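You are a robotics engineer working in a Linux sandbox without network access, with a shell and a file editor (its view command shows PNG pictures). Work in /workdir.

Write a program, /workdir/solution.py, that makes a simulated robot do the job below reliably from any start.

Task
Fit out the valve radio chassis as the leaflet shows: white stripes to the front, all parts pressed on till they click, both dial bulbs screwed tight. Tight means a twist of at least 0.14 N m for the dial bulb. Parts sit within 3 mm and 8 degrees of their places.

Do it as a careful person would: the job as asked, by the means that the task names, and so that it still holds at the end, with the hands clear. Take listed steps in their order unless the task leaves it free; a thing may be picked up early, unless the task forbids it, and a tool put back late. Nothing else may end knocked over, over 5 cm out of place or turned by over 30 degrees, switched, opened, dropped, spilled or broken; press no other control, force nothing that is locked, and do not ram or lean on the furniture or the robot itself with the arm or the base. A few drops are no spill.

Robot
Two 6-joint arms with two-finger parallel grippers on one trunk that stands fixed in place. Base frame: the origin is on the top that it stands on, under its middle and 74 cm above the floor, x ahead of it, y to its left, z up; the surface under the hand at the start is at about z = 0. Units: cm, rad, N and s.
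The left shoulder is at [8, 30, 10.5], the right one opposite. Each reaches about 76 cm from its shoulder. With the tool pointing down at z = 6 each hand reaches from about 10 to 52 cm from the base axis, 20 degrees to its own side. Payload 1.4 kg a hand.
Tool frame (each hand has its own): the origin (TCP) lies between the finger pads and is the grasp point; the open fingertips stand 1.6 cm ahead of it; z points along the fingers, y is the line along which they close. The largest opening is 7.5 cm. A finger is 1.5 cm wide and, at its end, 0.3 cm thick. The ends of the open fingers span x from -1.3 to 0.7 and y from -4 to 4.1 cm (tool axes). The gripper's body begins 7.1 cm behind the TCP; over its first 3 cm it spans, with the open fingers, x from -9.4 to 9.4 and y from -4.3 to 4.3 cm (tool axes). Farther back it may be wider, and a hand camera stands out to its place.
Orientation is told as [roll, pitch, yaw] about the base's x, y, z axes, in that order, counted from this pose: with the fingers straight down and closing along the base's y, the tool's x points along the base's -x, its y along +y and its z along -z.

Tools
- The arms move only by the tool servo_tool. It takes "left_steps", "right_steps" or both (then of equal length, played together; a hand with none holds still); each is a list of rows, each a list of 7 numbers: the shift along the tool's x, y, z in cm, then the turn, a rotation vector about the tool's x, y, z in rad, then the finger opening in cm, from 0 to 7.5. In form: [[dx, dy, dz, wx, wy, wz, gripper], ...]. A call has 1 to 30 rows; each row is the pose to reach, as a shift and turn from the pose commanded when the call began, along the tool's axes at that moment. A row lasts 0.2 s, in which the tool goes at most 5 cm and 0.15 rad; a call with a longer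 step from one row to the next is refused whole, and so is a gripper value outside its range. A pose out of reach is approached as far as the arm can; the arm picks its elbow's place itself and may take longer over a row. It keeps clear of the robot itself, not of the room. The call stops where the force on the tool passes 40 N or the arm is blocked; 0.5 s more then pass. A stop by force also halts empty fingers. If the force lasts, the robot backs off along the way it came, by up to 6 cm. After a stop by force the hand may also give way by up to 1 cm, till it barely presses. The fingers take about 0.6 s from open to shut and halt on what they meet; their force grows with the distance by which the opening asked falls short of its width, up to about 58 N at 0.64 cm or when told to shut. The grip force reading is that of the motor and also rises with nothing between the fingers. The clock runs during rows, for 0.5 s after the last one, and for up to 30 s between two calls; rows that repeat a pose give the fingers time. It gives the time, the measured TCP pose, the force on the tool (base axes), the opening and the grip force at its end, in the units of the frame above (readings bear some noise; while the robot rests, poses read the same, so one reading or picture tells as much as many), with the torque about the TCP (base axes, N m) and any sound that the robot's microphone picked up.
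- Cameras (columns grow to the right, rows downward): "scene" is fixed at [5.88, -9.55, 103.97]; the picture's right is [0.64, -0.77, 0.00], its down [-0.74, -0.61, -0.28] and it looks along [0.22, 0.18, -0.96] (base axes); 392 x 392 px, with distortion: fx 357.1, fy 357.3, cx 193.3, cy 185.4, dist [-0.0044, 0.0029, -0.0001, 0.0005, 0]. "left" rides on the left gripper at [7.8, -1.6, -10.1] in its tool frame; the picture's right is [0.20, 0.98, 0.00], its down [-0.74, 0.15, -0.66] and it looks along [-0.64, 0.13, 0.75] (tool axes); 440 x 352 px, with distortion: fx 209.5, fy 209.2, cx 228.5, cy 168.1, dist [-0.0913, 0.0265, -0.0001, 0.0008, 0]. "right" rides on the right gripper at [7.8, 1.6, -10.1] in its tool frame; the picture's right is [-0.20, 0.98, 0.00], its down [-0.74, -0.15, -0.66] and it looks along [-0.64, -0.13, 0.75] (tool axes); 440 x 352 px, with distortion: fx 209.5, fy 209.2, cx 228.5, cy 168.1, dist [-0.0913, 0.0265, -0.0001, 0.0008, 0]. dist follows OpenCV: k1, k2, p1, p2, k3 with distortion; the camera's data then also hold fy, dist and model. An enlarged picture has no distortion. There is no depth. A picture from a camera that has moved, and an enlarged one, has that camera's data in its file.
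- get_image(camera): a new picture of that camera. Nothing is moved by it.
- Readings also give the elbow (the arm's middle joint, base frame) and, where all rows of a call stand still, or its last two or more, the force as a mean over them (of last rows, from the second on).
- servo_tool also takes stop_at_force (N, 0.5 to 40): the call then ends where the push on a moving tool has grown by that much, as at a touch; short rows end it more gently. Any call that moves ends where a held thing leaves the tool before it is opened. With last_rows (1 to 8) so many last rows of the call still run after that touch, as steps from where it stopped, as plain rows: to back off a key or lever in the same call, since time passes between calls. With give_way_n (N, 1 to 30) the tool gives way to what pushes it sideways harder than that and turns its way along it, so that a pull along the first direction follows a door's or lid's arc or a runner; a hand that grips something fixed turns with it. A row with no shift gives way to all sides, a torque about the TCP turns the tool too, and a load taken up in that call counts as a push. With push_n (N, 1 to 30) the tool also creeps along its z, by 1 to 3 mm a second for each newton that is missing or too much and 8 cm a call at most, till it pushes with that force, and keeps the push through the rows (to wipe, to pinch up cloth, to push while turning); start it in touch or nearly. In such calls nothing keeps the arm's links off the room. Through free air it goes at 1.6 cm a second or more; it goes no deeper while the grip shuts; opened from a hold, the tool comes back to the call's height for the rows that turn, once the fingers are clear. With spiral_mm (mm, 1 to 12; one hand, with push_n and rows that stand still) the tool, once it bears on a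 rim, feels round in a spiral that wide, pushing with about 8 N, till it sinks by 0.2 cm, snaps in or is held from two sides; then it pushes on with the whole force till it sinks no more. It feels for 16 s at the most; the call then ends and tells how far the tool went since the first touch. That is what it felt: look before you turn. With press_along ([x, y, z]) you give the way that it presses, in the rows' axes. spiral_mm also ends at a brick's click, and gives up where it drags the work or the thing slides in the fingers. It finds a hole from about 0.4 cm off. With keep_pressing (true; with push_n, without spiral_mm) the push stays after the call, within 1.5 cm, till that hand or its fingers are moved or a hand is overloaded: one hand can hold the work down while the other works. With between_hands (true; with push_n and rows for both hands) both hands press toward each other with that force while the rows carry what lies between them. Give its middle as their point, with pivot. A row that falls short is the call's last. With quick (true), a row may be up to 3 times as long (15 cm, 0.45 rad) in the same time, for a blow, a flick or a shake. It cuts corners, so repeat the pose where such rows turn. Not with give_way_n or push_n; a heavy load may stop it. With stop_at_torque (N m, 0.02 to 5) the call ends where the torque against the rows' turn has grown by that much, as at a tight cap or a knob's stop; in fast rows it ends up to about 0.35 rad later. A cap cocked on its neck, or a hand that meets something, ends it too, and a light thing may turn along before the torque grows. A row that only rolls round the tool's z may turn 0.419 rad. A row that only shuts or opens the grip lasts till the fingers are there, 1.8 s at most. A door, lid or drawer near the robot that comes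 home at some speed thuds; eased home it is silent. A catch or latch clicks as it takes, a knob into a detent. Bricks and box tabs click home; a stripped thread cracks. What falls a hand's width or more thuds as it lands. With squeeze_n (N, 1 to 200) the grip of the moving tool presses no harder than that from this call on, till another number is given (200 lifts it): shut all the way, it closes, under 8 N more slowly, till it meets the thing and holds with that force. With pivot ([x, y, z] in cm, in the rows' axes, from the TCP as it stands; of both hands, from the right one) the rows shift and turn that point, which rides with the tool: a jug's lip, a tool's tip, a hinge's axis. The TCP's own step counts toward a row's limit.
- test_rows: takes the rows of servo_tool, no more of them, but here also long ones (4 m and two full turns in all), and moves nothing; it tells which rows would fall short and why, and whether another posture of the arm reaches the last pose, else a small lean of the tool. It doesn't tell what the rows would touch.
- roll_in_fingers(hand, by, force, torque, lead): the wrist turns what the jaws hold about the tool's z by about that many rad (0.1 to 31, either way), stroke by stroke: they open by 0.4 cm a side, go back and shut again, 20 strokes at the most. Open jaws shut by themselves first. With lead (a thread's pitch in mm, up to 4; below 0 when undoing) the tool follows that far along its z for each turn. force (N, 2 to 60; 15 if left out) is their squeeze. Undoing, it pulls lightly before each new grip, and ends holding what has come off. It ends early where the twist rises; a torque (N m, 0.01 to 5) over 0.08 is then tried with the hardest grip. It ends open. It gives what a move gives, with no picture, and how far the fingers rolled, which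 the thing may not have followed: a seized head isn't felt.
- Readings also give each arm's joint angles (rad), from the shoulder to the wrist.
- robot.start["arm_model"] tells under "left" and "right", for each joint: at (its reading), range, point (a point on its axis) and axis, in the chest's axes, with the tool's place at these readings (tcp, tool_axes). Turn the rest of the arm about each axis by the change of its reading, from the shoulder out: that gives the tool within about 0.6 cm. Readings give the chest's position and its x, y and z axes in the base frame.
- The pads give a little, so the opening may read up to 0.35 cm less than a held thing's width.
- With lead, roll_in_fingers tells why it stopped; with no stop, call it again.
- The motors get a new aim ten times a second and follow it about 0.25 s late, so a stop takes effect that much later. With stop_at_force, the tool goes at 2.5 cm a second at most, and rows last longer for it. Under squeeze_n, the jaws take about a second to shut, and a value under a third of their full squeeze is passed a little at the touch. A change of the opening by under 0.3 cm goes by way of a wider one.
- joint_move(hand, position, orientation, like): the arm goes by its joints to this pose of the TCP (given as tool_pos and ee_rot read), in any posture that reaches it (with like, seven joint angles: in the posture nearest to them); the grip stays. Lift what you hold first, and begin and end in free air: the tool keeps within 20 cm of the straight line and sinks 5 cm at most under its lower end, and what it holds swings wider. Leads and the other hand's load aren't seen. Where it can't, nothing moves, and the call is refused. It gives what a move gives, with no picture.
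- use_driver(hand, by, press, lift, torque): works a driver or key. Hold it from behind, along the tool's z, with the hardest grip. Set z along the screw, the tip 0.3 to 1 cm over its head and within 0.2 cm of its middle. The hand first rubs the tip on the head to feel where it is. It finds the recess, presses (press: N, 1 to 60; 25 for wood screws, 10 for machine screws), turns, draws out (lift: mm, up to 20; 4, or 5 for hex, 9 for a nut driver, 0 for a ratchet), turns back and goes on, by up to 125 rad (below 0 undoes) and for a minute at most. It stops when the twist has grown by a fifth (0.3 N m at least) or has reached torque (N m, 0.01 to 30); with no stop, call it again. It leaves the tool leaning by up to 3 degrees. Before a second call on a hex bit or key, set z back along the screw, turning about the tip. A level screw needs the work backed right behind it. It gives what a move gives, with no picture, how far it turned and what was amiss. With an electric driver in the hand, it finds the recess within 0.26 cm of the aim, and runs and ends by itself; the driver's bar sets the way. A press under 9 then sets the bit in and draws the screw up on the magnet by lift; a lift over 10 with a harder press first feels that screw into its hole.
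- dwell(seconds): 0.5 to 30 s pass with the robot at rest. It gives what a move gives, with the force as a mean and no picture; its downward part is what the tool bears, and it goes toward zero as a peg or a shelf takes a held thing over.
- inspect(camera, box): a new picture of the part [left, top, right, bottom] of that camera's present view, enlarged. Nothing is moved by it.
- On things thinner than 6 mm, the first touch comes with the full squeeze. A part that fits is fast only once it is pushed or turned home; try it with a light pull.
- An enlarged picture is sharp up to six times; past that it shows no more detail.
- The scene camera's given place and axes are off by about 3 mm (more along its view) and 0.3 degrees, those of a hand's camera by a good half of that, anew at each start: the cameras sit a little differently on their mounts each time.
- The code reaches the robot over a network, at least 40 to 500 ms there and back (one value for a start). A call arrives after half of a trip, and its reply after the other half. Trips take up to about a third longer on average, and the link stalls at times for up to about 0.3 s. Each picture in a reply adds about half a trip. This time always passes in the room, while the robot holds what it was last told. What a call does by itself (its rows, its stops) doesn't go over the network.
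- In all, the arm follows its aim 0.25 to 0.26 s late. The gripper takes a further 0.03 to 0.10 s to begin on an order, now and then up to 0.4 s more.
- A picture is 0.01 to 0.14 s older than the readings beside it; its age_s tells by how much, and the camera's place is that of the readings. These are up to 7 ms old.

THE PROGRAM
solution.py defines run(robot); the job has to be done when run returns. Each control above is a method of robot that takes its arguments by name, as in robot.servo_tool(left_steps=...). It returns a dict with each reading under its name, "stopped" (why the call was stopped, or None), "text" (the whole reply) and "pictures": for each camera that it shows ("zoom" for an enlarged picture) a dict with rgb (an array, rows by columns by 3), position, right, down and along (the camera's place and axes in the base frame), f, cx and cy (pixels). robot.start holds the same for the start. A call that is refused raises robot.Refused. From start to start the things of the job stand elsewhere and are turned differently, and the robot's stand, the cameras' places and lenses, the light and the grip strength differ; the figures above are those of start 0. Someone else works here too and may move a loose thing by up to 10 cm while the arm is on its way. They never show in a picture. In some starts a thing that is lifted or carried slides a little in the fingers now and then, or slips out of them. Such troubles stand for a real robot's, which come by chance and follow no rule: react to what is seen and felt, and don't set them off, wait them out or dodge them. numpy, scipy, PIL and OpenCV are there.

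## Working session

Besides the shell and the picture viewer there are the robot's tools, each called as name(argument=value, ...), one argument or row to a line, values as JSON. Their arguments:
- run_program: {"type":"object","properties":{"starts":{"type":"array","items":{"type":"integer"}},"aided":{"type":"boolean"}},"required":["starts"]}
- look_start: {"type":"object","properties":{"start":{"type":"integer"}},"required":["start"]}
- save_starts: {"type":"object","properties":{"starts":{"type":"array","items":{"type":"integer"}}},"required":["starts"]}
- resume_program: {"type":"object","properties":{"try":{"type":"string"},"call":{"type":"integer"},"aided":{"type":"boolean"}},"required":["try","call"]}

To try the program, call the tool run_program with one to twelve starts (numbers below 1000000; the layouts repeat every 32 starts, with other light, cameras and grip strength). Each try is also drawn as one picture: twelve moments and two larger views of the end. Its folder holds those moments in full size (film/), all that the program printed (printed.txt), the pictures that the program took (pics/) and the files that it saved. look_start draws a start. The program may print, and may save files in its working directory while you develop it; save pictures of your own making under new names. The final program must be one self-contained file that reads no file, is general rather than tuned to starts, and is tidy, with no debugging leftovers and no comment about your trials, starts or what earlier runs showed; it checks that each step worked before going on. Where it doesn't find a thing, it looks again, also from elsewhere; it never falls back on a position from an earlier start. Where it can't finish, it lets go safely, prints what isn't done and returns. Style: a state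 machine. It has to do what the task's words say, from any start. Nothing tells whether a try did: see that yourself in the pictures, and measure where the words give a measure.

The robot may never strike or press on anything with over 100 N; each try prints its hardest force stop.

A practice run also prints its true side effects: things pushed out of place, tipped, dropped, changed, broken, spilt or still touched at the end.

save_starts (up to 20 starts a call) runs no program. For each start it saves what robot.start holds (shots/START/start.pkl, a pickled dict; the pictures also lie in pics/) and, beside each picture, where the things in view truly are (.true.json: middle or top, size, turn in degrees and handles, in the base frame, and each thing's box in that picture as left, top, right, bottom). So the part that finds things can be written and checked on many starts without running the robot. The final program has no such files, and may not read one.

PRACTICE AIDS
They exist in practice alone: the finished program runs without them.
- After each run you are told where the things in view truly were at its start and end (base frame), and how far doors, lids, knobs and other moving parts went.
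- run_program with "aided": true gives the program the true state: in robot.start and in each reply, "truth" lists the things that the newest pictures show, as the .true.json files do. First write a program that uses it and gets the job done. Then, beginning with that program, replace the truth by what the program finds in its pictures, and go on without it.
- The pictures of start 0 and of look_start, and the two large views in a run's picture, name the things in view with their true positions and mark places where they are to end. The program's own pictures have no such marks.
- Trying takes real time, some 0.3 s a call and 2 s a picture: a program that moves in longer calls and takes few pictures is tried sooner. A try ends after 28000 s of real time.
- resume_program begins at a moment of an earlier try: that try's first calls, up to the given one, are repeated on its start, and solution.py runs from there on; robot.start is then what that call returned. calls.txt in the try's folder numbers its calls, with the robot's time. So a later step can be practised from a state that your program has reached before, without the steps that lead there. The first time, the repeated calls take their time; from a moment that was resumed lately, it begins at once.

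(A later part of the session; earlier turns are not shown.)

```bash
cd /workdir && wc -l src/*.py && cat src/g_plan.py src/e_paths.py
```

```text
   152 src/a_geom.py
   417 src/b_vision.py
   298 src/c_models.py
   385 src/d_arm.py
    87 src/e_paths.py
   269 src/f_bench.py
   173 src/g_plan.py
   601 src/h_job.py
  2382 total


# ---------------------------------------------------------------- how to take a part to its seat
LEANS = np.radians([0, 10, 20, 30, 40, 44, 48, 55, 70, 90, 110, 130])
FINGER_PLAY, STOP_COST = 0.9, 1.5
SLACK = np.r_[np.full(TIP_BALLS, 0.12), np.full(2 * len(FINGER_BALLS) - TIP_BALLS, 0.25), np.full(len(BODY_BALLS) + 9, 0.6), 0.15]


class Grips:
    """Tool poses on a kind of part. The exact ones come first; the rough ones only serve to fetch it from where it lies."""

    def __init__(self, kind):
        ways = [(lean, height, back) for lean in np.r_[LEANS, -LEANS[1:]] for height in kind.heights for back in kind.backs]
        count, period = len(kind.widths), len(kind.widths) // kind.turns
        way, azimuth = np.divmod(np.arange(len(ways) * count), count)
        lean, height, back = np.array(ways)[way].T
        exact = pose(rot_z(azimuth * 2 * np.pi / count) @ rot_y(-lean) @ TOOL_DOWN, np.outer(height, EZ)) @ pose(p=np.outer(-back, EZ))
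        rough, widths, openings, costs = self.rough(kind)
        self.exact = np.arange(len(exact))
        self.tools = np.concatenate([exact, rough])
        self.pinches = np.r_[np.outer(height, EZ), rough[:, :3, 3]]
        self.widths = np.r_[kind.widths[azimuth], widths]
        self.openings = np.r_[kind.widths[azimuth] + FINGER_PLAY, openings]
        self.costs = np.r_[0.3 * (back - kind.backs[0]), costs]
        # Grips that the part's symmetry makes alike share a key.
        self.keys = np.r_[way * period + azimuth % period, len(ways) * period + np.arange(len(rough))]

    @staticmethod
    def rough(kind, count=9000):
        rng = np.random.default_rng(0)
        centres, across, widths = (np.array(column)[np.arange(count) % len(column)] for column in zip(*kind.pinches))
        across = across * rng.choice([-1, 1], (count, 1))
        tilt, skew, cant, side = (rng.uniform(-1, 1, (4, count)) * [[1.0], [0.45], [0.15 if kind.turns == 2 else 0.4], [0.3]])
        back, play = rng.uniform(0.3, 1.35, count), rng.uniform(0.5, 2.0, count)
        upright = np.stack([np.cross(across, EX), across, np.tile(EX, (count, 1))], -1)
        R = upright @ rot(np.outer(cant, EX)) @ rot_z(skew) @ rot_y(tilt)
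        tools = pose(R, centres) @ pose(p=np.c_[np.zeros(count), side, -back])
        own = Room(placed(kind.bulk, pose(p=20 * EZ)))
        gaps = own.clearance(moved_balls(shifted(tools, 20 * EZ), fingers_at(widths + play))).min(-1)
        costs = 0.6 + 1.5 * np.abs(skew) + 0.4 * back + np.exp(-np.maximum(gaps, 0) / 0.2)
        return (column[gaps > 0.12] for column in (tools, widths, widths + play, costs))


grips_on = lru_cache(None)(Grips)


class Holds:
    """All the ways in which the hands can hold a part at some places with some of its grips, each with its cost."""

    def __init__(self, kind, places, among, rise, rooms):
        grips = grips_on(kind)
        ups = places[:, 2, :3].astype(np.float32)
        sideways, upward = (ups @ grips.tools[among, :3, axis].T.astype(np.float32) for axis in (1, 2))
        level = (np.abs(sideways) < 0.2) | (among >= len(grips.exact))
        pairs = np.argwhere(level & (upward < (-0.05 if len(places) == 1 else -0.55)))
        found = [np.zeros((0, 10))]
        for number, (arm, room) in enumerate(rooms.items()):
            for chunk in np.array_split(pairs, 1 + len(pairs) // 3000):
                place, grip = chunk[:, 0], among[chunk[:, 1]]
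                tools = places[place] @ grips.tools[grip]
                near = inverse(arm.side, tools)[1] > -0.2
                place, grip, tools = place[near], grip[near], tools[near]
                q, margin = arm.solve(tools)
                margin = np.minimum(margin, arm.solve(shifted(tools, rise * EZ))[1])
                place, grip, tools, q, margin = (column[margin > 0.025] for column in (place, grip, tools, q, margin))
                gaps = arm.clearance(room, q, grips.openings[grip], T=tools) - SLACK
                gap = gaps.min(-1)
                cost = (grips.costs[grip] + 0.9 * np.arccos(np.minimum(-tools[:, 2, 2], 1)) + 2 * np.abs(tools[:, 2, 1])
                        + 0.3 * np.abs(q[:, 4]) + 0.08 * np.abs(q[:, 5]) + np.exp(-margin / 0.08) + np.exp(-np.maximum(gap, -1) / 0.25)
                        + 4 * np.exp(-np.maximum(gaps[:, -1], -1) / 0.6) + arm.shyness(q))
                found.append(np.c_[place, grip, np.full(len(q), number), cost, q][gap > -0.25])
        found = np.vstack(found)
        self.place, self.grip, self.arm = found[:, :3].T.astype(int)
        self.places, self.cost, self.q = places, found[:, 3], found[:, 4:]
        self.key, self.key_count = 2 * grips.keys[self.grip] + self.arm, 2 * grips.keys.max() + 2

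    def least_by_key(self, costs):
        least = np.full(self.key_count, np.inf)
        np.minimum.at(least, self.key, costs)
        return least

    def least_by_place(self, costs):
        least = np.full(len(self.places), np.inf)
        np.minimum.at(least, self.place, costs)
        return least


def free_spots(part, bench, count=14):
    """Open places on the mat, handy for both arms if may be."""
    cells = bench.cells(2.5)
    cells = cells[(bench.level(cells) == 0) & (cells[:, 0] > -3) & (np.linalg.norm(cells, axis=1) > 12)] * (1, 1, 0)
    size = max(part.kind.radius, (part.kind.top + part.kind.tail) / 2) + 1.5
    around = cells[:, None] + np.vstack([share * size * circle(12) for share in (0, 0.5, 1)]) + 1.2 * EZ
    cells = cells[Room(bench.bulk(part)).clearance(np.dstack([around, np.zeros(around.shape[:2])])).min(1) > 0.9]
    reach = np.array([np.linalg.norm(cells - base, axis=1) for base in ARM_BASE.values()])
    costs, spots = np.abs(reach - 34).min(0) + 0.3 * np.clip(reach.max(0) - 45, 0, 15), []
    while len(spots) < count and np.isfinite(costs.min(initial=np.inf)):
        spots.append(cells[np.argmin(costs)])
        costs[np.linalg.norm(cells - spots[-1], axis=1) < 5.5] = np.inf
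    return np.array(spots).reshape(-1, 3)


def resting_places(part, bench):
    """Poses in which the part can be put down, and for each the plank in whose holes it then sits, if any."""
    kind, spots = part.kind, free_spots(part, bench)[:, None]
    turns = pose(rot_z(np.arange(6) * np.pi / 3))[:6 if kind.turns == 1 else 1]
    places = list(shifted(kind.rests(True) @ turns, spots).reshape(-1, 4, 4)) if kind.stands else []
    if not part.upright():
        places += list(shifted(kind.rests(False), spots).reshape(-1, 4, 4))
    planks, room = [None] * len(places), Room(bench.bulk(part))
    for plank in (thing for thing in bench.furniture if thing.kind is kind.holes[0]):
        for T in plank.T @ pose(p=[(x, y, BOARD_TOP) for x, y in kind.holes[1]]):
            if room.clearance(moved_balls(shifted(T, 0.4 * EZ), np.c_[kind.radius * circle(8) + EZ, np.zeros(8)])).min() > 0.3:
                places, planks = places + list(T @ turns), planks + [plank] * len(turns)
    return np.array(places).reshape(-1, 4, 4), planks


class Plan:
    """Ways to take a part to its seat, at once or by putting it down between grips; with no seat, out of the way."""

    def __init__(self, part, seat, bench, rooms):
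        self.part, self.seat, self.bench, self.rooms, self.arms = part, seat, bench, rooms, list(rooms)
        kind = part.kind
        self.grips = grips_on(kind)
        among = self.grips.exact if part.upright() else np.arange(len(self.grips.tools))
        self.starts = Holds(kind, part.T[None], among, kind.lift, rooms)
        self.seats = Holds(kind, np.reshape([] if seat is None else seat, (-1, 4, 4)), self.grips.exact, kind.rise + 0.4, rooms)
        self.stops, self.planks, self.stop_costs = None, [], None
        self.direct = bool(kind.stripe is None or part.stripe_seen)
        self.finishing = self.seats.least_by_key(self.seats.cost)
        self.costs = self.starts.cost + (self.finishing[self.starts.key] if self.direct else np.inf)
        if len(self.costs) and self.costs.min() > 3.5:
            self.costs = np.minimum(self.costs, self.starts.cost + self.weigh_stops()[self.starts.key])
        self.cost = self.costs.min(initial=np.inf)

    def weigh_stops(self):
        """For each way of holding: the least cost of going on by way of a stop."""
        kind, (places, self.planks) = self.part.kind, resting_places(self.part, self.bench)
        among = np.union1d(self.grips.exact, self.starts.grip[np.argsort(self.starts.cost)[:30]])
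        stops = self.stops = Holds(kind, places, among, kind.lift, self.rooms)
        direct = (places[stops.place, 2, 2] > 0.7) | (kind.stripe is None)
        stopping = np.full(stops.key_count, np.inf)
        for _ in range(3):
            onward = np.minimum(np.where(direct, self.finishing[stops.key], np.inf), stopping[stops.key])
            value = stops.least_by_place(stops.cost + onward) if self.seat is not None else self.nuisance(places)
            self.stop_costs = stops.cost + STOP_COST + value[stops.place]
            stopping = stops.least_by_key(self.stop_costs)
        return stopping

    def nuisance(self, places):
        """How much the part would still be in the way at these places."""
        return 20 * np.exp(-np.linalg.norm(places[:, :2, 3] - self.part.T[:2, 3], axis=1) / 4) + 2 * (places[:, 2, 2] < 0.7)

    def picks(self):
        """The best ways to take hold of the part, unlike one another: arm and number of the grip."""
        starts, costs = self.starts, self.costs.copy()
        for _ in range(min(np.isfinite(costs).sum(), 30)):
            k = np.argmin(costs)
            yield self.arms[starts.arm[k]], starts.grip[k]
            costs += 0.7 * kinship(starts.q, starts.q[k], 0.3) * (starts.arm == starts.arm[k])
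            costs[k] = np.inf

    def goals(self, arm, grip):
        """The best poses to take the part to in this grip; each with whether it is the seat, and with its plank."""
        key, offers = 2 * self.grips.keys[grip] + self.arms.index(arm), []
        for holds in [self.seats] * self.direct + [self.stops] * (self.stops is not None):
            seated = holds is self.seats
            costs = holds.cost if seated else self.stop_costs
            for k in np.flatnonzero((holds.key == key) & np.isfinite(costs)):
                T = holds.places[holds.place[k]] @ self.grips.tools[holds.grip[k]] @ inv(self.grips.tools[grip])
                shyness = arm.shyness(arm.solve(T @ self.grips.tools[grip])[0]) if arm.troubles else 0
                offers.append((costs[k] + shyness, T, seated, None if seated else self.planks[holds.place[k]]))
        return [offer[1:] for offer in sorted(offers, key=lambda offer: offer[0])[:12]]


# ---------------------------------------------------------------- ways through the room
TRAVEL_GAP, TRAVEL_HEIGHT = 1.5, 6.0
# Shoulder, elbow and wrist pitch of postures in which an arm swings over the bench.
RAISED = [(-0.3, 1.7, 0.9), (-0.5, 1.5, 1.2), (0.1, 1.2, 0.9), (-0.65, 1.85, 1.4)]


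def ladder(arm, q, pivot):
    """Joint angles that raise a point of the hand step by step, the hand leaning out as little as its wrist and body allow."""
    T = arm.hand(q)
    point = apply(T, pivot)
    out = np.array([np.cos(q[0]), np.sin(q[0]), 0])
    leans, shifts = (g.ravel() for g in np.meshgrid(np.arange(0, 1.3, 0.03), [0, 1.5, 4, 8, -1.5, -4, -8]))
    leaning = pose(rot(np.outer(leans, np.cross(out, EZ))), point + np.outer(shifts, out)) @ shifted(T, -point)
    rungs, guard = [q], max(arm.guard(q), 0.3)
    for height in np.arange(1.0, 25.0, 1.5):
        options, margins = arm.solve(shifted(leaning, height * EZ))
        good = np.flatnonzero((margins > 0.02) & (np.abs(options - rungs[-1]).max(1) < 0.6))
        if not len(good):
            break
        tight = np.maximum(min(guard + 0.15 * height - 0.3, 1.6) - arm.guard(options[good]), 0)
        rungs.append(options[good[np.argmin((leans + 0.15 * np.abs(shifts))[good] + tight)]])
    return np.array(rungs)


def way_out(arm, room, q, opening):
    """The rungs that raise the hand from around a thing till it is clear, open or shut; and the least room on the way."""
    rungs = ladder(arm, q, np.zeros(3))
    narrow, shut, wide = (arm.clearance(room, rungs, width).min(-1) for width in (opening, 0.0, 7.5))
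    clear = np.minimum(np.minimum(shut, wide), 1.2)
    best = np.argmax(clear - 0.05 * np.arange(len(clear)))
    count = max(best + 1, 3)
    return rungs[:count], min(narrow[1:count].min(initial=9), clear[best] - 0.45)


def route(arm, room, goal, opening, load=NO_LOAD):
    """A clear path of joint angles from where the arm is to a goal, with a speed for each point; None if there is none."""
    def gaps(path):
        return arm.clearance(room, path, opening, load).min(-1)

    def lowest(path):
        balls = arm.balls(path, opening, load)
        return (balls[..., 2] - balls[..., 3]).min(-1)

    held = moved_balls(arm.hand(), load)
    pivot = load[np.argmin(held[:, 2]), :3] if len(load) else np.zeros(3)
    up, down = ladder(arm, arm.joints, pivot), ladder(arm, goal, pivot)
    rng = np.random.default_rng(0)
    for extra in (0, 60, 200):
        shares = np.repeat(np.linspace(0, 1, 5), len(RAISED))[:, None] * np.ones(6)
        vias = arm.joints + np.vstack([shares, rng.uniform(-0.1, 1.1, (extra, 6))]) * (goal - arm.joints)
        vias[:, 1:4] = np.resize(RAISED, (len(vias), 3))
        vias[len(shares):] = np.clip(vias[len(shares):] + rng.normal(0, 0.35, (extra, 6)), JOINT_LOW + 0.1, JOINT_HIGH - 0.1)
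        nodes = np.vstack([up, down, vias])
        room_at, height = gaps(nodes), lowest(nodes)
        lengths = np.linalg.norm((nodes[:, None] - nodes) * JOINT_COSTS, axis=2)
        tools = forward(arm.side, nodes)[:, :3, 3]
        short = (np.linalg.norm(tools[:, None] - tools, axis=2) < 6) & (lengths < 0.3)
        wanted = TRAVEL_GAP if extra < 200 else 0.5
        free = (room_at >= wanted) & (height >= TRAVEL_HEIGHT)
        needs = np.where(short, np.minimum(np.minimum.outer(room_at, room_at) - 0.1, wanted), wanted)
        usable = np.outer(free, free) | (short & (needs > 0))
        for first, count in ((0, len(up)), (len(up), len(down))):
            k = np.arange(first, first + count - 1)
            needs[k, k + 1] = needs[k + 1, k] = min(room_at[first] - 0.15, 0.15)
            usable[k, k + 1] = usable[k + 1, k] = True
        lengths = np.where(usable, lengths + 0.01 + 0.3 * lengths * np.exp(-np.minimum.outer(room_at, room_at)), 0)
        checked = set()
        for _ in range(80):
            cost, previous = dijkstra(lengths, indices=len(up), return_predecessors=True)
            if np.isinf(cost[0]):
                break
            way = [0]
            while way[-1] != len(up):
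                way.append(previous[way[-1]])
            for a, b in zip(way, way[1:]):
                if (a, b) not in checked:
                    between = dense(nodes[[a, b]])
                    if gaps(between).min() < needs[a, b] or (not short[a, b] and free[a] and lowest(between).min() < TRAVEL_HEIGHT - 1):
                        lengths[a, b] = lengths[b, a] = 0
                        break
                    checked.add((a, b))
            else:
                path = dense(nodes[way])[1:]
                return path, np.clip(gaps(path) / 2.5, 0.25, 1.0)
    return None
```

```bash
cd /workdir && cat src/h_job.py
```

```text
# ---------------------------------------------------------------- the job
class State(Enum):
    (FIND_CHASSIS, CALIBRATE, SURVEY, SEARCH, CHOOSE, INSPECT, PLAN, APPROACH, GRIP, CARRY, SET_DOWN, INSERT, PRESS, RELEASE,
     SCREW, CHECK, RECOVER, PUT_BY, FINISH, DONE) = range(20)


MOST_TRIES, MOST_MISHAPS, AWKWARD = 12, 60, 12
BULB_GRIP, BULB_SQUEEZE, BULB_TIGHT = 8.25, 45, 0.15


class Task:
    """One place on the chassis that has to be filled."""

    def __init__(self, kind, place):
        self.kind, self.place, self.tries, self.part, self.done = kind, place, 0, None, False


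def upward(points):
    return np.c_[points, np.tile(EZ, (len(points), 1))]


class Fitter:
    """The state machine. Each state is the method of its name, and returns the state that comes next."""

    def __init__(self, robot):
        self.robot, self.bench = robot, Bench()
        self.arms = [Arm(robot, side) for side in ("left", "right")]
        self.tasks = [Task(kind, place) for step in STEPS for kind, place in step]
        self.arm, self.views, self.mishaps, self.lost_at = self.arms[0], [], 0, None
        self.task = self.part = self.course = self.grip_number = self.origin = None
        self.hold = self.first_hold = self.held_width = None
        self.goal = self.plank = self.posture = None
        self.setbacks = 0
        self.seated = self.in_the_way = False

    def run(self):
        state = State.FIND_CHASSIS
        while state is not State.DONE:
            try:
                state = getattr(self, state.name.lower())()
            except (Mishap, self.robot.Refused) as mishap:
                print(f"{state.name.lower()}: {mishap}")
                self.mishaps += 1
                state = State.DONE if state is State.FINISH else State.RECOVER if self.mishaps < MOST_MISHAPS + 5 else State.FINISH
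        for task in self.tasks:
            if not task.done:
                print(f"Not done: the {task.kind.name} at {task.place[:2]} on the chassis.")

    # getting about
    def other(self, arm):
        return self.arms[arm is self.arms[0]]

    def room(self, arm, skip=None):
        other = self.other(arm)
        return Room(self.bench.bulk(skip) + other.bulk(other.parking))

    def plan_for(self, part, seat):
        return Plan(part, seat, self.bench, {arm: self.room(arm, part) for arm in self.arms})

    def travel(self, arm, goal, room, load=NO_LOAD):
        """Moves an arm along a clear way; tells whether there was one."""
        way = route(arm, room, goal, arm.width, load)
        if way is not None:
            self.arm = arm
            arm.follow(*way)
            if not arm.aim_known or np.abs(arm.aim - arm.joints).max() > 0.028:
                arm.renew_aim()
        return way is not None

    def park(self, arm):
        other = self.other(arm)
        return arm.parked() or self.travel(arm, arm.parking, Room(self.bench.bulk() + other.bulk(other.joints)))

    def go(self, arm, goal):
        return self.park(self.other(arm)) and self.travel(arm, goal, self.room(arm))

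    def look_out(self, arms, spots, needs, near, skip=None):
        """Takes a camera to where it best shows the spots that need looking at. Tells how well it shows each."""
        offers, solids = [], self.bench.solids(skip)
        for arm in arms:
            ease = arm.novelty * (1 if self.other(arm).parked() else 0.6)
            ease = ease / (1 + 0.1 * np.linalg.norm((arm.lookouts - arm.joints) * JOINT_COSTS, axis=1))
            worth = np.concatenate([arm.sight(q, spots, near) @ needs for q in np.array_split(arm.lookouts, 1 + len(spots) // 80)])
            best = np.argsort(-worth * ease)[:300]
            best = best[arm.clearance(self.room(arm), arm.lookouts[best], 7.5).min(1) > 1.6][:10 + 1500 // len(spots)]
            eyes = (arm.hand(arm.lookouts[best]) @ CAMERA_MOUNT[arm.side])[:, :3, 3]
            for k, eye, seen in zip(best, eyes, arm.sight(arm.lookouts[best], spots, near)):
                seen[seen > 0] *= ~solids.hide(eye, spots[seen > 0, :3] + 0.2 * spots[seen > 0, 3:6])
                offers.append((seen @ needs * ease[k], arm, arm.lookouts[k], seen))
        for _, arm, q, seen in sorted(offers, key=lambda offer: -offer[0])[:6]:
            arm.novelty *= 1 - 0.8 * kinship(arm.lookouts, q, 0.7)
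            if self.go(arm, q):
                return seen
        raise Mishap("no way to a place to look from")

    def come_down(self, q, opening):
        """Lowers the open hand around a thing, and stops if it lands on something."""
        arm = self.arm
        rungs = way_out(arm, self.room(arm), q, opening)[0][::-1]
        arm.follow(rungs[:1], 0.4, opening, rest=1)
        arm.settle(arm.hand(rungs[0]), within=0.15, tries=2)
        halts = sorted({0, *range(max(len(rungs) - 4, 0), len(rungs))})
        for first, last in zip(halts, halts[1:]):
            arm.glide(dense(rungs[first:last + 1], 0.018), 0.22)
            if arm.hand()[2, 3] > arm.hand(rungs[last])[2, 3] + 0.9:
                raise Mishap("the hand met something on its way down")
        arm.settle(arm.hand(q), tries=3)

    def let_go(self, opening):
        """Opens the hand a little, raises it clear and opens it wide."""
        arm = self.arm
        arm.follow([arm.joints], 0.2)
        arm.grip(opening)
        self.hold = None
        rungs = way_out(arm, self.room(arm), arm.joints, opening)[0]
        arm.glide(dense(rungs, 0.01), 0.22)
        arm.grip(7.5)
        if not arm.aim_known:
            arm.renew_aim()

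    # seeing
    def take_in(self, shape, fit, T, view, blockers, own=np.zeros((6, 6))):
        """Shares out between a thing's pose and the hand's what a picture shows them to be off. Gives the thing's pose."""
        arm = self.arm
        if fit.surprise > 3:
            arm.distrust(min(0.01 * fit.surprise ** 2, 0.5))
        fit = fit_shape(shape, fit.T, [view], arm.uncertainty(T[:3, 3]) + own, (3, 2), blockers, T)
        T = arm.learn(fit, T, own)
        arm.aimed(view)
        return T

    def blockers(self, skip=None, chassis=True):
        if self.hold is not None:
            self.part.T = self.arm.hand() @ self.hold
        return self.bench.solids(skip, chassis)

    def sight_chassis(self, view, reach=40):
        """Learns from the chassis in a picture where the hand truly is; tells whether it was seen."""
        T, blockers = self.bench.chassis, self.blockers(chassis=False)
        fit = search_shape(CHASSIS, [T], view, 3 * self.arm.uncertainty(T[:3, 3]), reach, blockers, T)
        fit.surprise *= np.sqrt(3)
        seen = fit.score > 0.3 and fit.count > 100 and fit.surprise < 30 * fit.score - 5
        if seen:
            self.take_in(CHASSIS, fit, T, view, blockers)
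        return seen

    def follow_chassis(self):
        """Looks whether the chassis has been moved, and with it what is fitted; tells whether it was seen."""
        view, old = self.arm.look(), self.bench.chassis
        if self.sight_chassis(view, 50):
            return True
        guesses = [old @ pose(rot_z(turn), place) for place in grid(-10, 10, -10, 10, 5) for turn in (-0.2, -0.07, 0.07, 0.2)]
        own, blockers = spread((9, 9, 0.01), (0.001, 0.001, 0.3)), self.part.kind.shape.solids.at(self.part.T)
        fit = search_shape(CHASSIS, guesses, view, own + self.arm.uncertainty(old[:3, 3]), 35, blockers, level=DECK, tries=8)
        if fit.score > 0.3 and fit.count > 150:
            self.bench.chassis = self.take_in(CHASSIS, fit, old, view, blockers, own)
            for part in self.bench.parts:
                part.T = self.bench.chassis @ inv(old) @ part.T if part.fitted else part.T
        return self.bench.chassis is not old

    def sight_thing(self, thing, view, own, reach):
        """Finds a part or a plank near where it is thought to be; tells whether it was seen."""
        shape, blockers = thing.kind.shape, self.blockers(thing)
        prior = 2 * self.arm.uncertainty(thing.T[:3, 3]) + own
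        pixels = min(reach * view.focal[0] / np.linalg.norm(thing.T[:3, 3] - view.camera[:3, 3]), 90)
        fit = search_shape(shape, [thing.T], view, prior, pixels, blockers, thing.T, count=300)
        seen = fit.score > 0.22 and fit.count > 40 and fit.surprise < 7
        if seen:
            thing.T = self.take_in(shape, fit, thing.T, view, blockers, own)
        return seen

    def refresh(self, view, point):
        """Corrects the places of the loose things about a point."""
        for thing in self.bench.things(self.part):
            if not thing.fitted and Room(placed(thing.kind.bulk, shifted(thing.T, 30 * EZ))).clearance(np.r_[point + 30 * EZ, 0], 12) < 11:
                prior = spread((0.6, 0.6, 0.02), (0.002, 0.002, 0.01 if thing in self.bench.furniture or thing.upright() else 0.1))
                fit = fit_shape(thing.kind.shape, thing.T, [view], prior, (9, 6, 4, 3, 2), self.blockers(thing), count=200)
                if fit.score > 0.25 and fit.count > 40:
                    thing.T = fit.T

    def sight_load(self, view):
        """Sees how the part sits in the fingers, which may not be as it did."""
        kind, hand, blockers = self.part.kind, self.arm.hand(), self.blockers(self.part)
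        T = hand @ self.first_hold
        about = lever(T[:3, 3] - hand[:3, 3])
        firm = about @ spread((0.15, 0.15, 0.15), (0.015, 0.03, 0.015), hand[:3, :3]) @ about.T + spread(0, (0, 0, 0.04), T[:3, :3])
        fit = fit_shape(kind.shape, hand @ self.hold, [view], firm, (10, 6, 4, 3, 2), blockers, T, 300)
        if fit.score < 0.3 or fit.surprise > 3.5:
            guesses = [hand @ pose(rot_y(turn)) @ self.hold for turn in (0, -0.15, 0.15, -0.3, 0.3, -0.5, 0.5)]
            slid = search_shape(kind.shape, guesses, view, 25 * firm, 60, blockers, T, tries=4, count=300)
            if slid.score > max(fit.score + 0.05, 0.2):
                fit, self.first_hold = slid, inv(hand) @ slid.T
        if fit.score > 0.15:
            self.hold = inv(hand) @ fit.T

    def sight_goal(self):
        """Looks at the held part and at where it is to go."""
        arm, kind = self.arm, self.part.kind
        if not self.holding():
            raise Mishap(f"the {kind.name} has slipped out")
        points = np.vstack([apply(arm.hand() @ self.hold, [(0, 0, -kind.tail), (0, 0, min(kind.top, 4))]), self.target()[:3, 3]])
        view = arm.look(points, 3.8 if self.seated else 6.5)
        if self.plank:
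            seen = self.sight_thing(self.plank, view, spread((0.4, 0.4, 0.02), (0.002, 0.002, 0.015)), 1.5)
        else:
            seen = not self.seated or self.sight_chassis(view)
        self.sight_load(view)
        return seen

    def shown(self, arm, postures, part):
        """What share of a part its neighbours leave in the camera's sight from each posture."""
        points, solids = apply(part.T, part.kind.shape.spots[:, :3]), self.bench.solids(part)
        points[:, 2] = np.maximum(points[:, 2], part.middle()[2])
        return np.array([1 - solids.hide(eye, points).mean() for eye in (arm.hand(postures) @ CAMERA_MOUNT[arm.side])[:, :3, 3]])

    def forget_part(self, near):
        """The part is not where it was thought to be."""
        self.bench.parts.remove(self.part)
        self.part, self.hold, self.lost_at = None, None, near
        return State.SEARCH

    # moving what is held
    def holding(self):
        return self.hold is not None and abs(self.arm.width - self.held_width) < 0.8

    def seat(self):
        return self.bench.chassis @ pose(p=self.task.place)

    def base(self):
        return self.plank.T if self.plank else self.bench.chassis if self.seated else np.eye(4)

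    def target(self, height=0.0):
        return shifted(self.base() @ self.goal, height * EZ)

    def height(self):
        """How far the held part is above its goal."""
        return (self.arm.hand() @ self.hold)[2, 3] - self.target()[2, 3]

    def lower(self, height, speed=0.1, push=0.0):
        arm = self.arm
        path = arm.solve(blend(arm.hand(), self.target(height) @ inv(self.hold), np.linspace(0, 1, 7)))[0]
        arm.glide(path, speed, push, self.target()[:3, 3], rest=1)

    def align(self, height):
        arm, tip = self.arm, apply(self.target(height), -self.part.kind.tail * EZ)
        self.lower(height)
        arm.settle(self.target(height) @ inv(self.hold), tip, 0.05)
        if np.linalg.norm(apply(arm.hand() @ self.hold, -self.part.kind.tail * EZ)[:2] - tip[:2]) > 0.5:
            raise Mishap(f"the {self.part.kind.name} can't be brought over its place")

    def stir(self, height, radius):
        """Feels for the holes in a circle while pressing lightly."""
        phase = np.linspace(0, 4 * np.pi, 29)
        swell = np.minimum(np.minimum(phase, phase[::-1]) / 2, 1)
        turns = 0.4 * radius * swell * np.sin(1.5 * phase) * (self.part.kind.turns < AZIMUTHS)
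        shifts = radius * swell[:, None] * rot_z(phase)[:, :, 0]
        path = self.arm.solve(self.target(height) @ pose(rot_z(turns), shifts) @ inv(self.hold))[0]
        self.arm.trace(path, 1.5, self.target()[:3, 3])

    # the states
    def find_chassis(self):
        for arm in self.arms:
            self.park(arm)
        fit = seek_chassis(View(self.robot.get_image(camera="scene")["pictures"]["scene"]))
        spots = upward(grid(15, 40, -30, 55, 4, DECK))
        needs = np.ones(len(spots))
        for _ in range(8):
            if fit.score > 0.38 and fit.count > 150:
                self.bench.chassis = fit.T
                return State.CALIBRATE
            needs *= 1 - 0.8 * self.look_out(self.arms, spots, needs, 35)
            fit = seek_chassis(self.arm.look())
        return State.FINISH

    def calibrate(self):
        spots, self.views = upward(apply(self.bench.chassis, grid(-8, 8, -14, 14, 4, SOCKET_TOP))), []
        for arm in self.arms:
            nears = [30, 20, 15]
            for _ in range(6):
                if nears:
                    self.look_out([arm], spots, np.ones(len(spots)), nears[0])
                    view = arm.look()
                    if self.sight_chassis(view, 70 if len(nears) == 3 else 50):
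                        self.views.append((arm, view))
                        nears.pop(0)
            if len(nears) == 3:
                raise Mishap(f"the {arm.side} hand doesn't see the chassis")
        return State.SURVEY

    def survey(self):
        bench = self.bench
        spots = upward(bench.cells(3))
        needs = np.ones(len(spots))
        for _ in range(13):
            needs *= 1 - 0.85 * self.look_out(self.arms, spots, needs, 32)
            self.views.append((self.arm, self.arm.look()))
            self.sight_chassis(self.views[-1][1])
            self.views[-1][1].maps = None
        for arm in self.arms:
            arm.gain[:] = white_balance([view for owner, view in self.views if owner is arm], bench)
        views, self.views = [view for _, view in self.views], []
        for kind in FURNITURE:
            bench.furniture.append(Thing(kind, seek_furniture(kind, views, bench)))
        seek_parts(views, bench)
        bench.surveyed = True
        return State.SEARCH

    def search(self):
        bench = self.bench
        spots = upward(bench.cells(3))
        needs = np.ones(len(spots))
        if self.lost_at is not None:
            needs = 0.01 + np.exp(-(np.linalg.norm(spots[:, :2] - self.lost_at[:2], axis=1) / 11) ** 2)
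        for _ in range(12):
            if not any(map(bench.missing, KIT)):
                break
            needs *= 1 - 0.8 * self.look_out(self.arms, spots, needs, 24)
            view = self.arm.look()
            self.sight_chassis(view)
            seek_parts([view], bench, anywhere=True)
        else:
            bench.mistakes = []
        self.lost_at = None
        return State.CHOOSE

    def choose(self):
        uncovered = [task.place[:2] for task in self.tasks if not task.done and task.kind is not CAN]
        for task in self.tasks:
            if not task.done and task.tries < MOST_TRIES and not (task.kind is CAN and task.place[:2] in uncovered):
                break
        else:
            return State.FINISH
        if self.mishaps >= MOST_MISHAPS:
            return State.FINISH
        if task is not self.task:
            for arm in self.arms:
                arm.novelty[:], arm.troubles = 1, []
        self.task, self.part, self.in_the_way = task, task.part, False
        task.tries += 1
        if task.part:
            return State.SCREW
        loose = [part for part in self.bench.parts if part.kind is task.kind and not part.fitted]
        if not loose:
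            task.tries += 3
            return State.SEARCH
        self.part = min(loose, key=lambda part: np.linalg.norm(part.middle() - self.seat()[:3, 3]))
        return State.INSPECT

    def inspect(self):
        part, kind = self.part, self.part.kind
        spots = upward(part.ends() + kind.radius * EZ)
        if kind.stripe is not None and part.upright():
            turned = part.T @ pose(rot_z(np.arange(12) * np.pi / 6))
            spots = np.c_[apply(turned, kind.stripe[1, :3])[:, 0], turned[:, :3, :3] @ kind.stripe[1, 3:]]
        needs, misses, part.stripe_seen = np.ones(len(spots)), 0, False
        for look in range(6):
            needs *= 1 - 0.9 * np.minimum(2 * self.look_out(self.arms, spots, needs, 20, part), 1)
            arm, blockers = self.arm, self.blockers(part)
            wide = arm.look()
            self.sight_chassis(wide)
            view = arm.look(part.ends(), kind.radius + 2.5)
            fit = locate(part, view, self.bench, arm.uncertainty(part.T[:3, 3]))
            if fit.score < 0.2:
                misses += 1
                if misses == 2:
                    self.bench.mistakes.append((kind, part.middle()))
                    return self.forget_part(part.middle())
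                continue
            part.T = levelled(kind, fit.T)
            turn = stripe_turn(part, view, blockers) if kind.stripe is not None and part.upright() else None
            if turn is not None:
                part.T, part.stripe_seen = part.T @ pose(rot_z(turn)), True
            if self.sight_thing(part, view, resting(part.T, 1.0), 0.3):
                self.refresh(arm.aimed(wide), part.middle())
                if kind.stripe is None or part.stripe_seen or not part.upright():
                    break
        return State.PLAN

    def plan(self):
        part, seat, parts = self.part, None if self.in_the_way else self.seat(), self.bench.parts
        self.course = self.plan_for(part, seat)
        if self.course.cost > AWKWARD and not self.in_the_way:
            gaps = {other: np.linalg.norm(other.middle() - [part.middle(), seat[:3, 3]], axis=1).min() for other in parts}
            near = [other for other in sorted(parts, key=gaps.get) if other is not part and not other.fitted and gaps[other] < 14]
            for other in near[:3]:
                parts.remove(other)
                eased = self.plan_for(part, seat).cost < self.course.cost - 4
                parts.append(other)
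                if eased and self.plan_for(other, None).cost < AWKWARD:
                    self.part, self.in_the_way = other, True
                    return State.INSPECT
        return State.APPROACH

    def approach(self):
        part, grips = self.part, self.course.grips
        for arm, number in self.course.picks():
            q = arm.solve(part.T @ grips.tools[number])[0]
            rungs, room = way_out(arm, self.room(arm), q, grips.openings[number])
            rungs = ladder(arm, q, np.zeros(3))[len(rungs) - 1:][:5]
            shown = self.shown(arm, rungs, part)
            goals = (arm.solve(T @ grips.tools[number])[0] for T, _, _ in self.course.goals(arm, number)[:3])
            if room > -0.15 and shown.max() > 0.4 and arm.allowed(q) and any(map(arm.allowed, goals)):
                if self.go(arm, rungs[np.argmax(shown - 0.08 * np.arange(len(rungs)))]):
                    break
        else:
            self.task.tries += 1
            raise Mishap(f"no way to take hold of the {part.kind.name}")
        self.grip_number, self.posture = number, q
        view = arm.look(part.ends(), part.kind.radius + 2.0)
        if not self.sight_thing(part, view, resting(part.T, 0.2), 2.0) or arm.solve(part.T @ grips.tools[number])[1] < -0.01:
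            arm.troubles.append(q)
            return State.CHOOSE
        return State.GRIP

    def grip(self):
        arm, part, grips, number = self.arm, self.part, self.course.grips, self.grip_number
        self.come_down(arm.solve(part.T @ grips.tools[number])[0], grips.openings[number])
        low, lift = arm.hand(), part.kind.lift + 0.2
        arm.grip(0.0)
        self.origin, self.held_width = part.T, arm.width
        if abs(arm.width + 0.12 - grips.widths[number]) > (0.45 if number < len(grips.exact) else 1.5):
            raise Mishap(f"the fingers don't have the {part.kind.name} as they should")
        arm.glide(arm.solve(shifted(low, np.outer(np.linspace(0, lift, 6), EZ)))[0], 0.15, rest=1)
        if arm.hand()[2, 3] - low[2, 3] < 0.5 * lift:
            raise Mishap(f"the {part.kind.name} doesn't come up")
        hold = inv(low) @ part.T
        self.hold = self.first_hold = shifted(hold, -apply(hold, grips.pinches[number])[1] * EY)
        self.setbacks, arm.snapped = 0, False
        return State.CARRY

    def carry(self):
        arm, kind = self.arm, self.part.kind
        room, load = self.room(arm, self.part), moved_balls(self.hold, kind.balls)
        goals = self.course.goals(arm, self.grip_number) if self.setbacks < 2 and self.task.tries < MOST_TRIES else []
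        for T, self.seated, self.plank in goals + [(self.origin, False, self.bench.plank_under(kind, self.origin))]:
            self.goal = inv(self.base()) @ T
            heights = (kind.rise if self.seated else kind.tail) + np.array([1.2, 0.8, 0.4])
            q, margins = arm.solve(shifted(T, np.outer(np.r_[heights, 0], EZ)) @ inv(self.hold))
            above, self.posture = q[np.argmax(margins > min(0.01, margins[2] - 1e-6))], q[-1]
            if margins[2:].min() > -0.005 and arm.allowed(q[-1]) and self.travel(arm, above, room, load):
                return State.INSERT if self.seated or self.plank else State.SET_DOWN
        raise Mishap(f"no way to carry the {kind.name}")

    def set_down(self):
        if not self.plank:
            self.sight_goal()
            self.align(0.5)
        for depth in (0.3, 0.7, 1.1, 1.5, 1.9):
            self.lower(-depth, 0.06)
            if self.height() > 0.3 - depth:
                break
        return State.RELEASE

    def insert(self):
        arm, kind = self.arm, self.part.kind
        rise, entry = (kind.rise, kind.entry) if self.seated else (kind.tail, kind.tail)
        if not self.sight_goal() and not (self.seated and self.follow_chassis() and self.sight_goal()):
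            raise Mishap(f"the place for the {kind.name} doesn't show")
        if rise > entry + 1:
            self.align(rise + 0.3)
            self.sight_goal()
            self.align(rise + 0.3)
        for radius in (0.18, 0.35, 0.5):
            self.align(entry + 0.25)
            self.sight_goal()
            self.align(entry + 0.25)
            self.lower(entry - 0.65, 0.04, 1.5)
            caught = entry - (0.16 if kind is BULB else 0.3)
            if self.height() > caught or kind is BULB:
                self.stir(entry - 0.65, radius)
            if self.height() < caught or arm.snapped:
                return State.PRESS if self.seated and kind is not BULB else State.RELEASE if self.seated else State.SET_DOWN
        raise Mishap(f"the {kind.name} doesn't go in")

    def press(self):
        arm = self.arm
        for push in np.arange(4, self.part.kind.push + 1, 4):
            if not arm.snapped:
                q = arm.solve(self.target(max(self.height() - 0.4, -0.2)) @ inv(self.hold))[0]
                arm.follow([q + arm.give(q, self.target()[:3, 3], push)], 0.2, rest=2)
        return State.RELEASE

    def release(self):
        part = self.part
        part.T = self.target(max(self.height(), 0) if self.seated and not self.arm.snapped else 0)
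        if self.seated and part.kind is BULB:
            self.task.part, part.fitted = part, True
        elif self.seated and self.arm.snapped and self.height() < 0.4:
            self.task.done = part.fitted = True
        self.let_go(self.held_width + FINGER_PLAY)
        return State.CHECK if self.seated and part.kind is not BULB else State.CHOOSE

    def screw(self):
        seat, turns, offers = self.seat(), np.arange(-2 * np.pi, 2 * np.pi, 0.1), []
        tools = pose(rot_z(-turns) @ TOOL_DOWN, seat[:3, 3] * (1, 1, 0) + BULB_GRIP * EZ)
        for arm in self.arms:
            q, margin = arm.solve(tools)
            gaps = arm.clearance(self.room(arm, self.part), q, 2.6)
            free = (margin > 0.04) & (gaps.min(-1) > 0.3) & (gaps[:, -1] > 1.1)
            for run in np.split(np.arange(len(turns)), np.flatnonzero(np.diff(free)) + 1):
                if free[run[0]] and len(run) > 5:
                    stroke = run[max(len(run) - 30, 0) // 2:][:30]
                    offers.append((len(stroke) + 5 * (arm is self.arm) - 5 * arm.shyness(q[stroke[0]]), arm, tools[stroke]))
        if not offers:
            raise Mishap("no room to turn the dial bulb")
        _, arm, tools = max(offers, key=lambda offer: offer[0])
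        self.posture = arm.solve(tools[0])[0]
        if not self.go(arm, way_out(arm, self.room(arm), self.posture, 2.6)[0][-1]):
            raise Mishap("no way to the dial bulb")
        view = arm.look(self.part.ends(), 4.5)
        self.sight_chassis(view)
        if not self.sits(view, 0.7):
            self.task.part, self.part.fitted = None, False
            return State.CHOOSE
        self.come_down(arm.solve(tools[0])[0], 2.6)
        twists, tight = [0.05], False
        for _ in range(int(260 / len(tools)) + 4):
            arm.grip(0.0, BULB_SQUEEZE)
            if not 1.1 < arm.width < 1.52:
                raise Mishap("the fingers don't have the dial bulb as they should")
            stroke = tools[:12] if tight else tools
            arm.glide(arm.solve(stroke)[0], 0.95, 2.0, seat[:3, 3], rest=1)
            was_tight, tight = tight, arm.twist > np.median(twists) + BULB_TIGHT
            if was_tight and tight:
                self.task.done, self.part.T = True, shifted(seat, -0.2 * EZ)
                self.let_go(2.6)
                return State.CHOOSE
            twists += [arm.twist] * (not tight)
            arm.grip(2.6)
            arm.glide(arm.solve(stroke[::-1])[0], 1.0)
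            arm.settle(tools[0], within=0.1, tries=2)
        raise Mishap("the dial bulb doesn't get tight")

    def sits(self, view, within):
        """Whether a picture shows the part on its seat, no higher than so much."""
        part, seat = self.part, self.seat()
        fit = fit_shape(part.kind.shape, part.T, [view], spread((0.05, 0.05, 0.3), 0.03), (8, 5, 3, 2), self.blockers(part), count=300)
        return fit.score > 0.15 and fit.T[2, 3] - seat[2, 3] < within

    def check(self):
        if not self.task.done:
            view = self.arm.look(self.part.ends(), 4.5)
            self.sight_chassis(view)
            self.task.done = self.part.fitted = bool(self.arm.snapped and self.sits(view, 0.3))
        if not self.task.done:
            self.arm.troubles.append(self.posture)
        return State.CHOOSE

    def recover(self):
        arm = self.arm
        if not self.bench.surveyed:
            self.bench.furniture = []
            return State.FIND_CHASSIS
        if self.posture is not None:
            arm.troubles.append(self.posture)
        arm.play([arm.aim] * 2)
        if self.holding():
            self.setbacks += 1
            if self.seated and arm.snapped:
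                return State.RELEASE
            if self.setbacks > 4:
                return State.PUT_BY
            arm.follow(ladder(arm, arm.joints, np.zeros(3))[:3], 0.2)
            return State.CARRY
        dropped = self.hold is not None
        if arm.opening < 7.4:
            self.let_go(max(arm.width + 0.6, min(self.held_width or 0, 4)))
        elif not arm.aim_known:
            arm.follow(ladder(arm, arm.joints, np.zeros(3))[:4], 0.2)
            arm.renew_aim()
        if dropped:
            self.bench.dropped.add(self.part.kind)
            return self.forget_part(arm.hand()[:3, 3])
        return State.CHOOSE

    def put_by(self):
        """Lowers a part that can't be carried anywhere onto what is under it."""
        arm = self.arm
        for _ in range(40):
            lower = shifted(arm.hand(), -0.8 * EZ)
            arm.glide(arm.solve(blend(arm.hand(), lower, np.linspace(0, 1, 3)))[0], 0.1, rest=1)
            if arm.hand()[2, 3] > lower[2, 3] + 0.5:
                break
        self.part.T = arm.hand() @ self.hold
        self.let_go(self.held_width + FINGER_PLAY)
        return State.CHOOSE

    def finish(self):
        if self.holding():
            self.put_by()
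        elif self.arm.opening < 7.4:
            self.let_go(max(self.arm.width + 0.6, 2.6))
        for arm in sorted(self.arms, key=lambda arm: arm is not self.arm):
            self.park(arm)
        return State.DONE


def run(robot):
    Fitter(robot).run()
```

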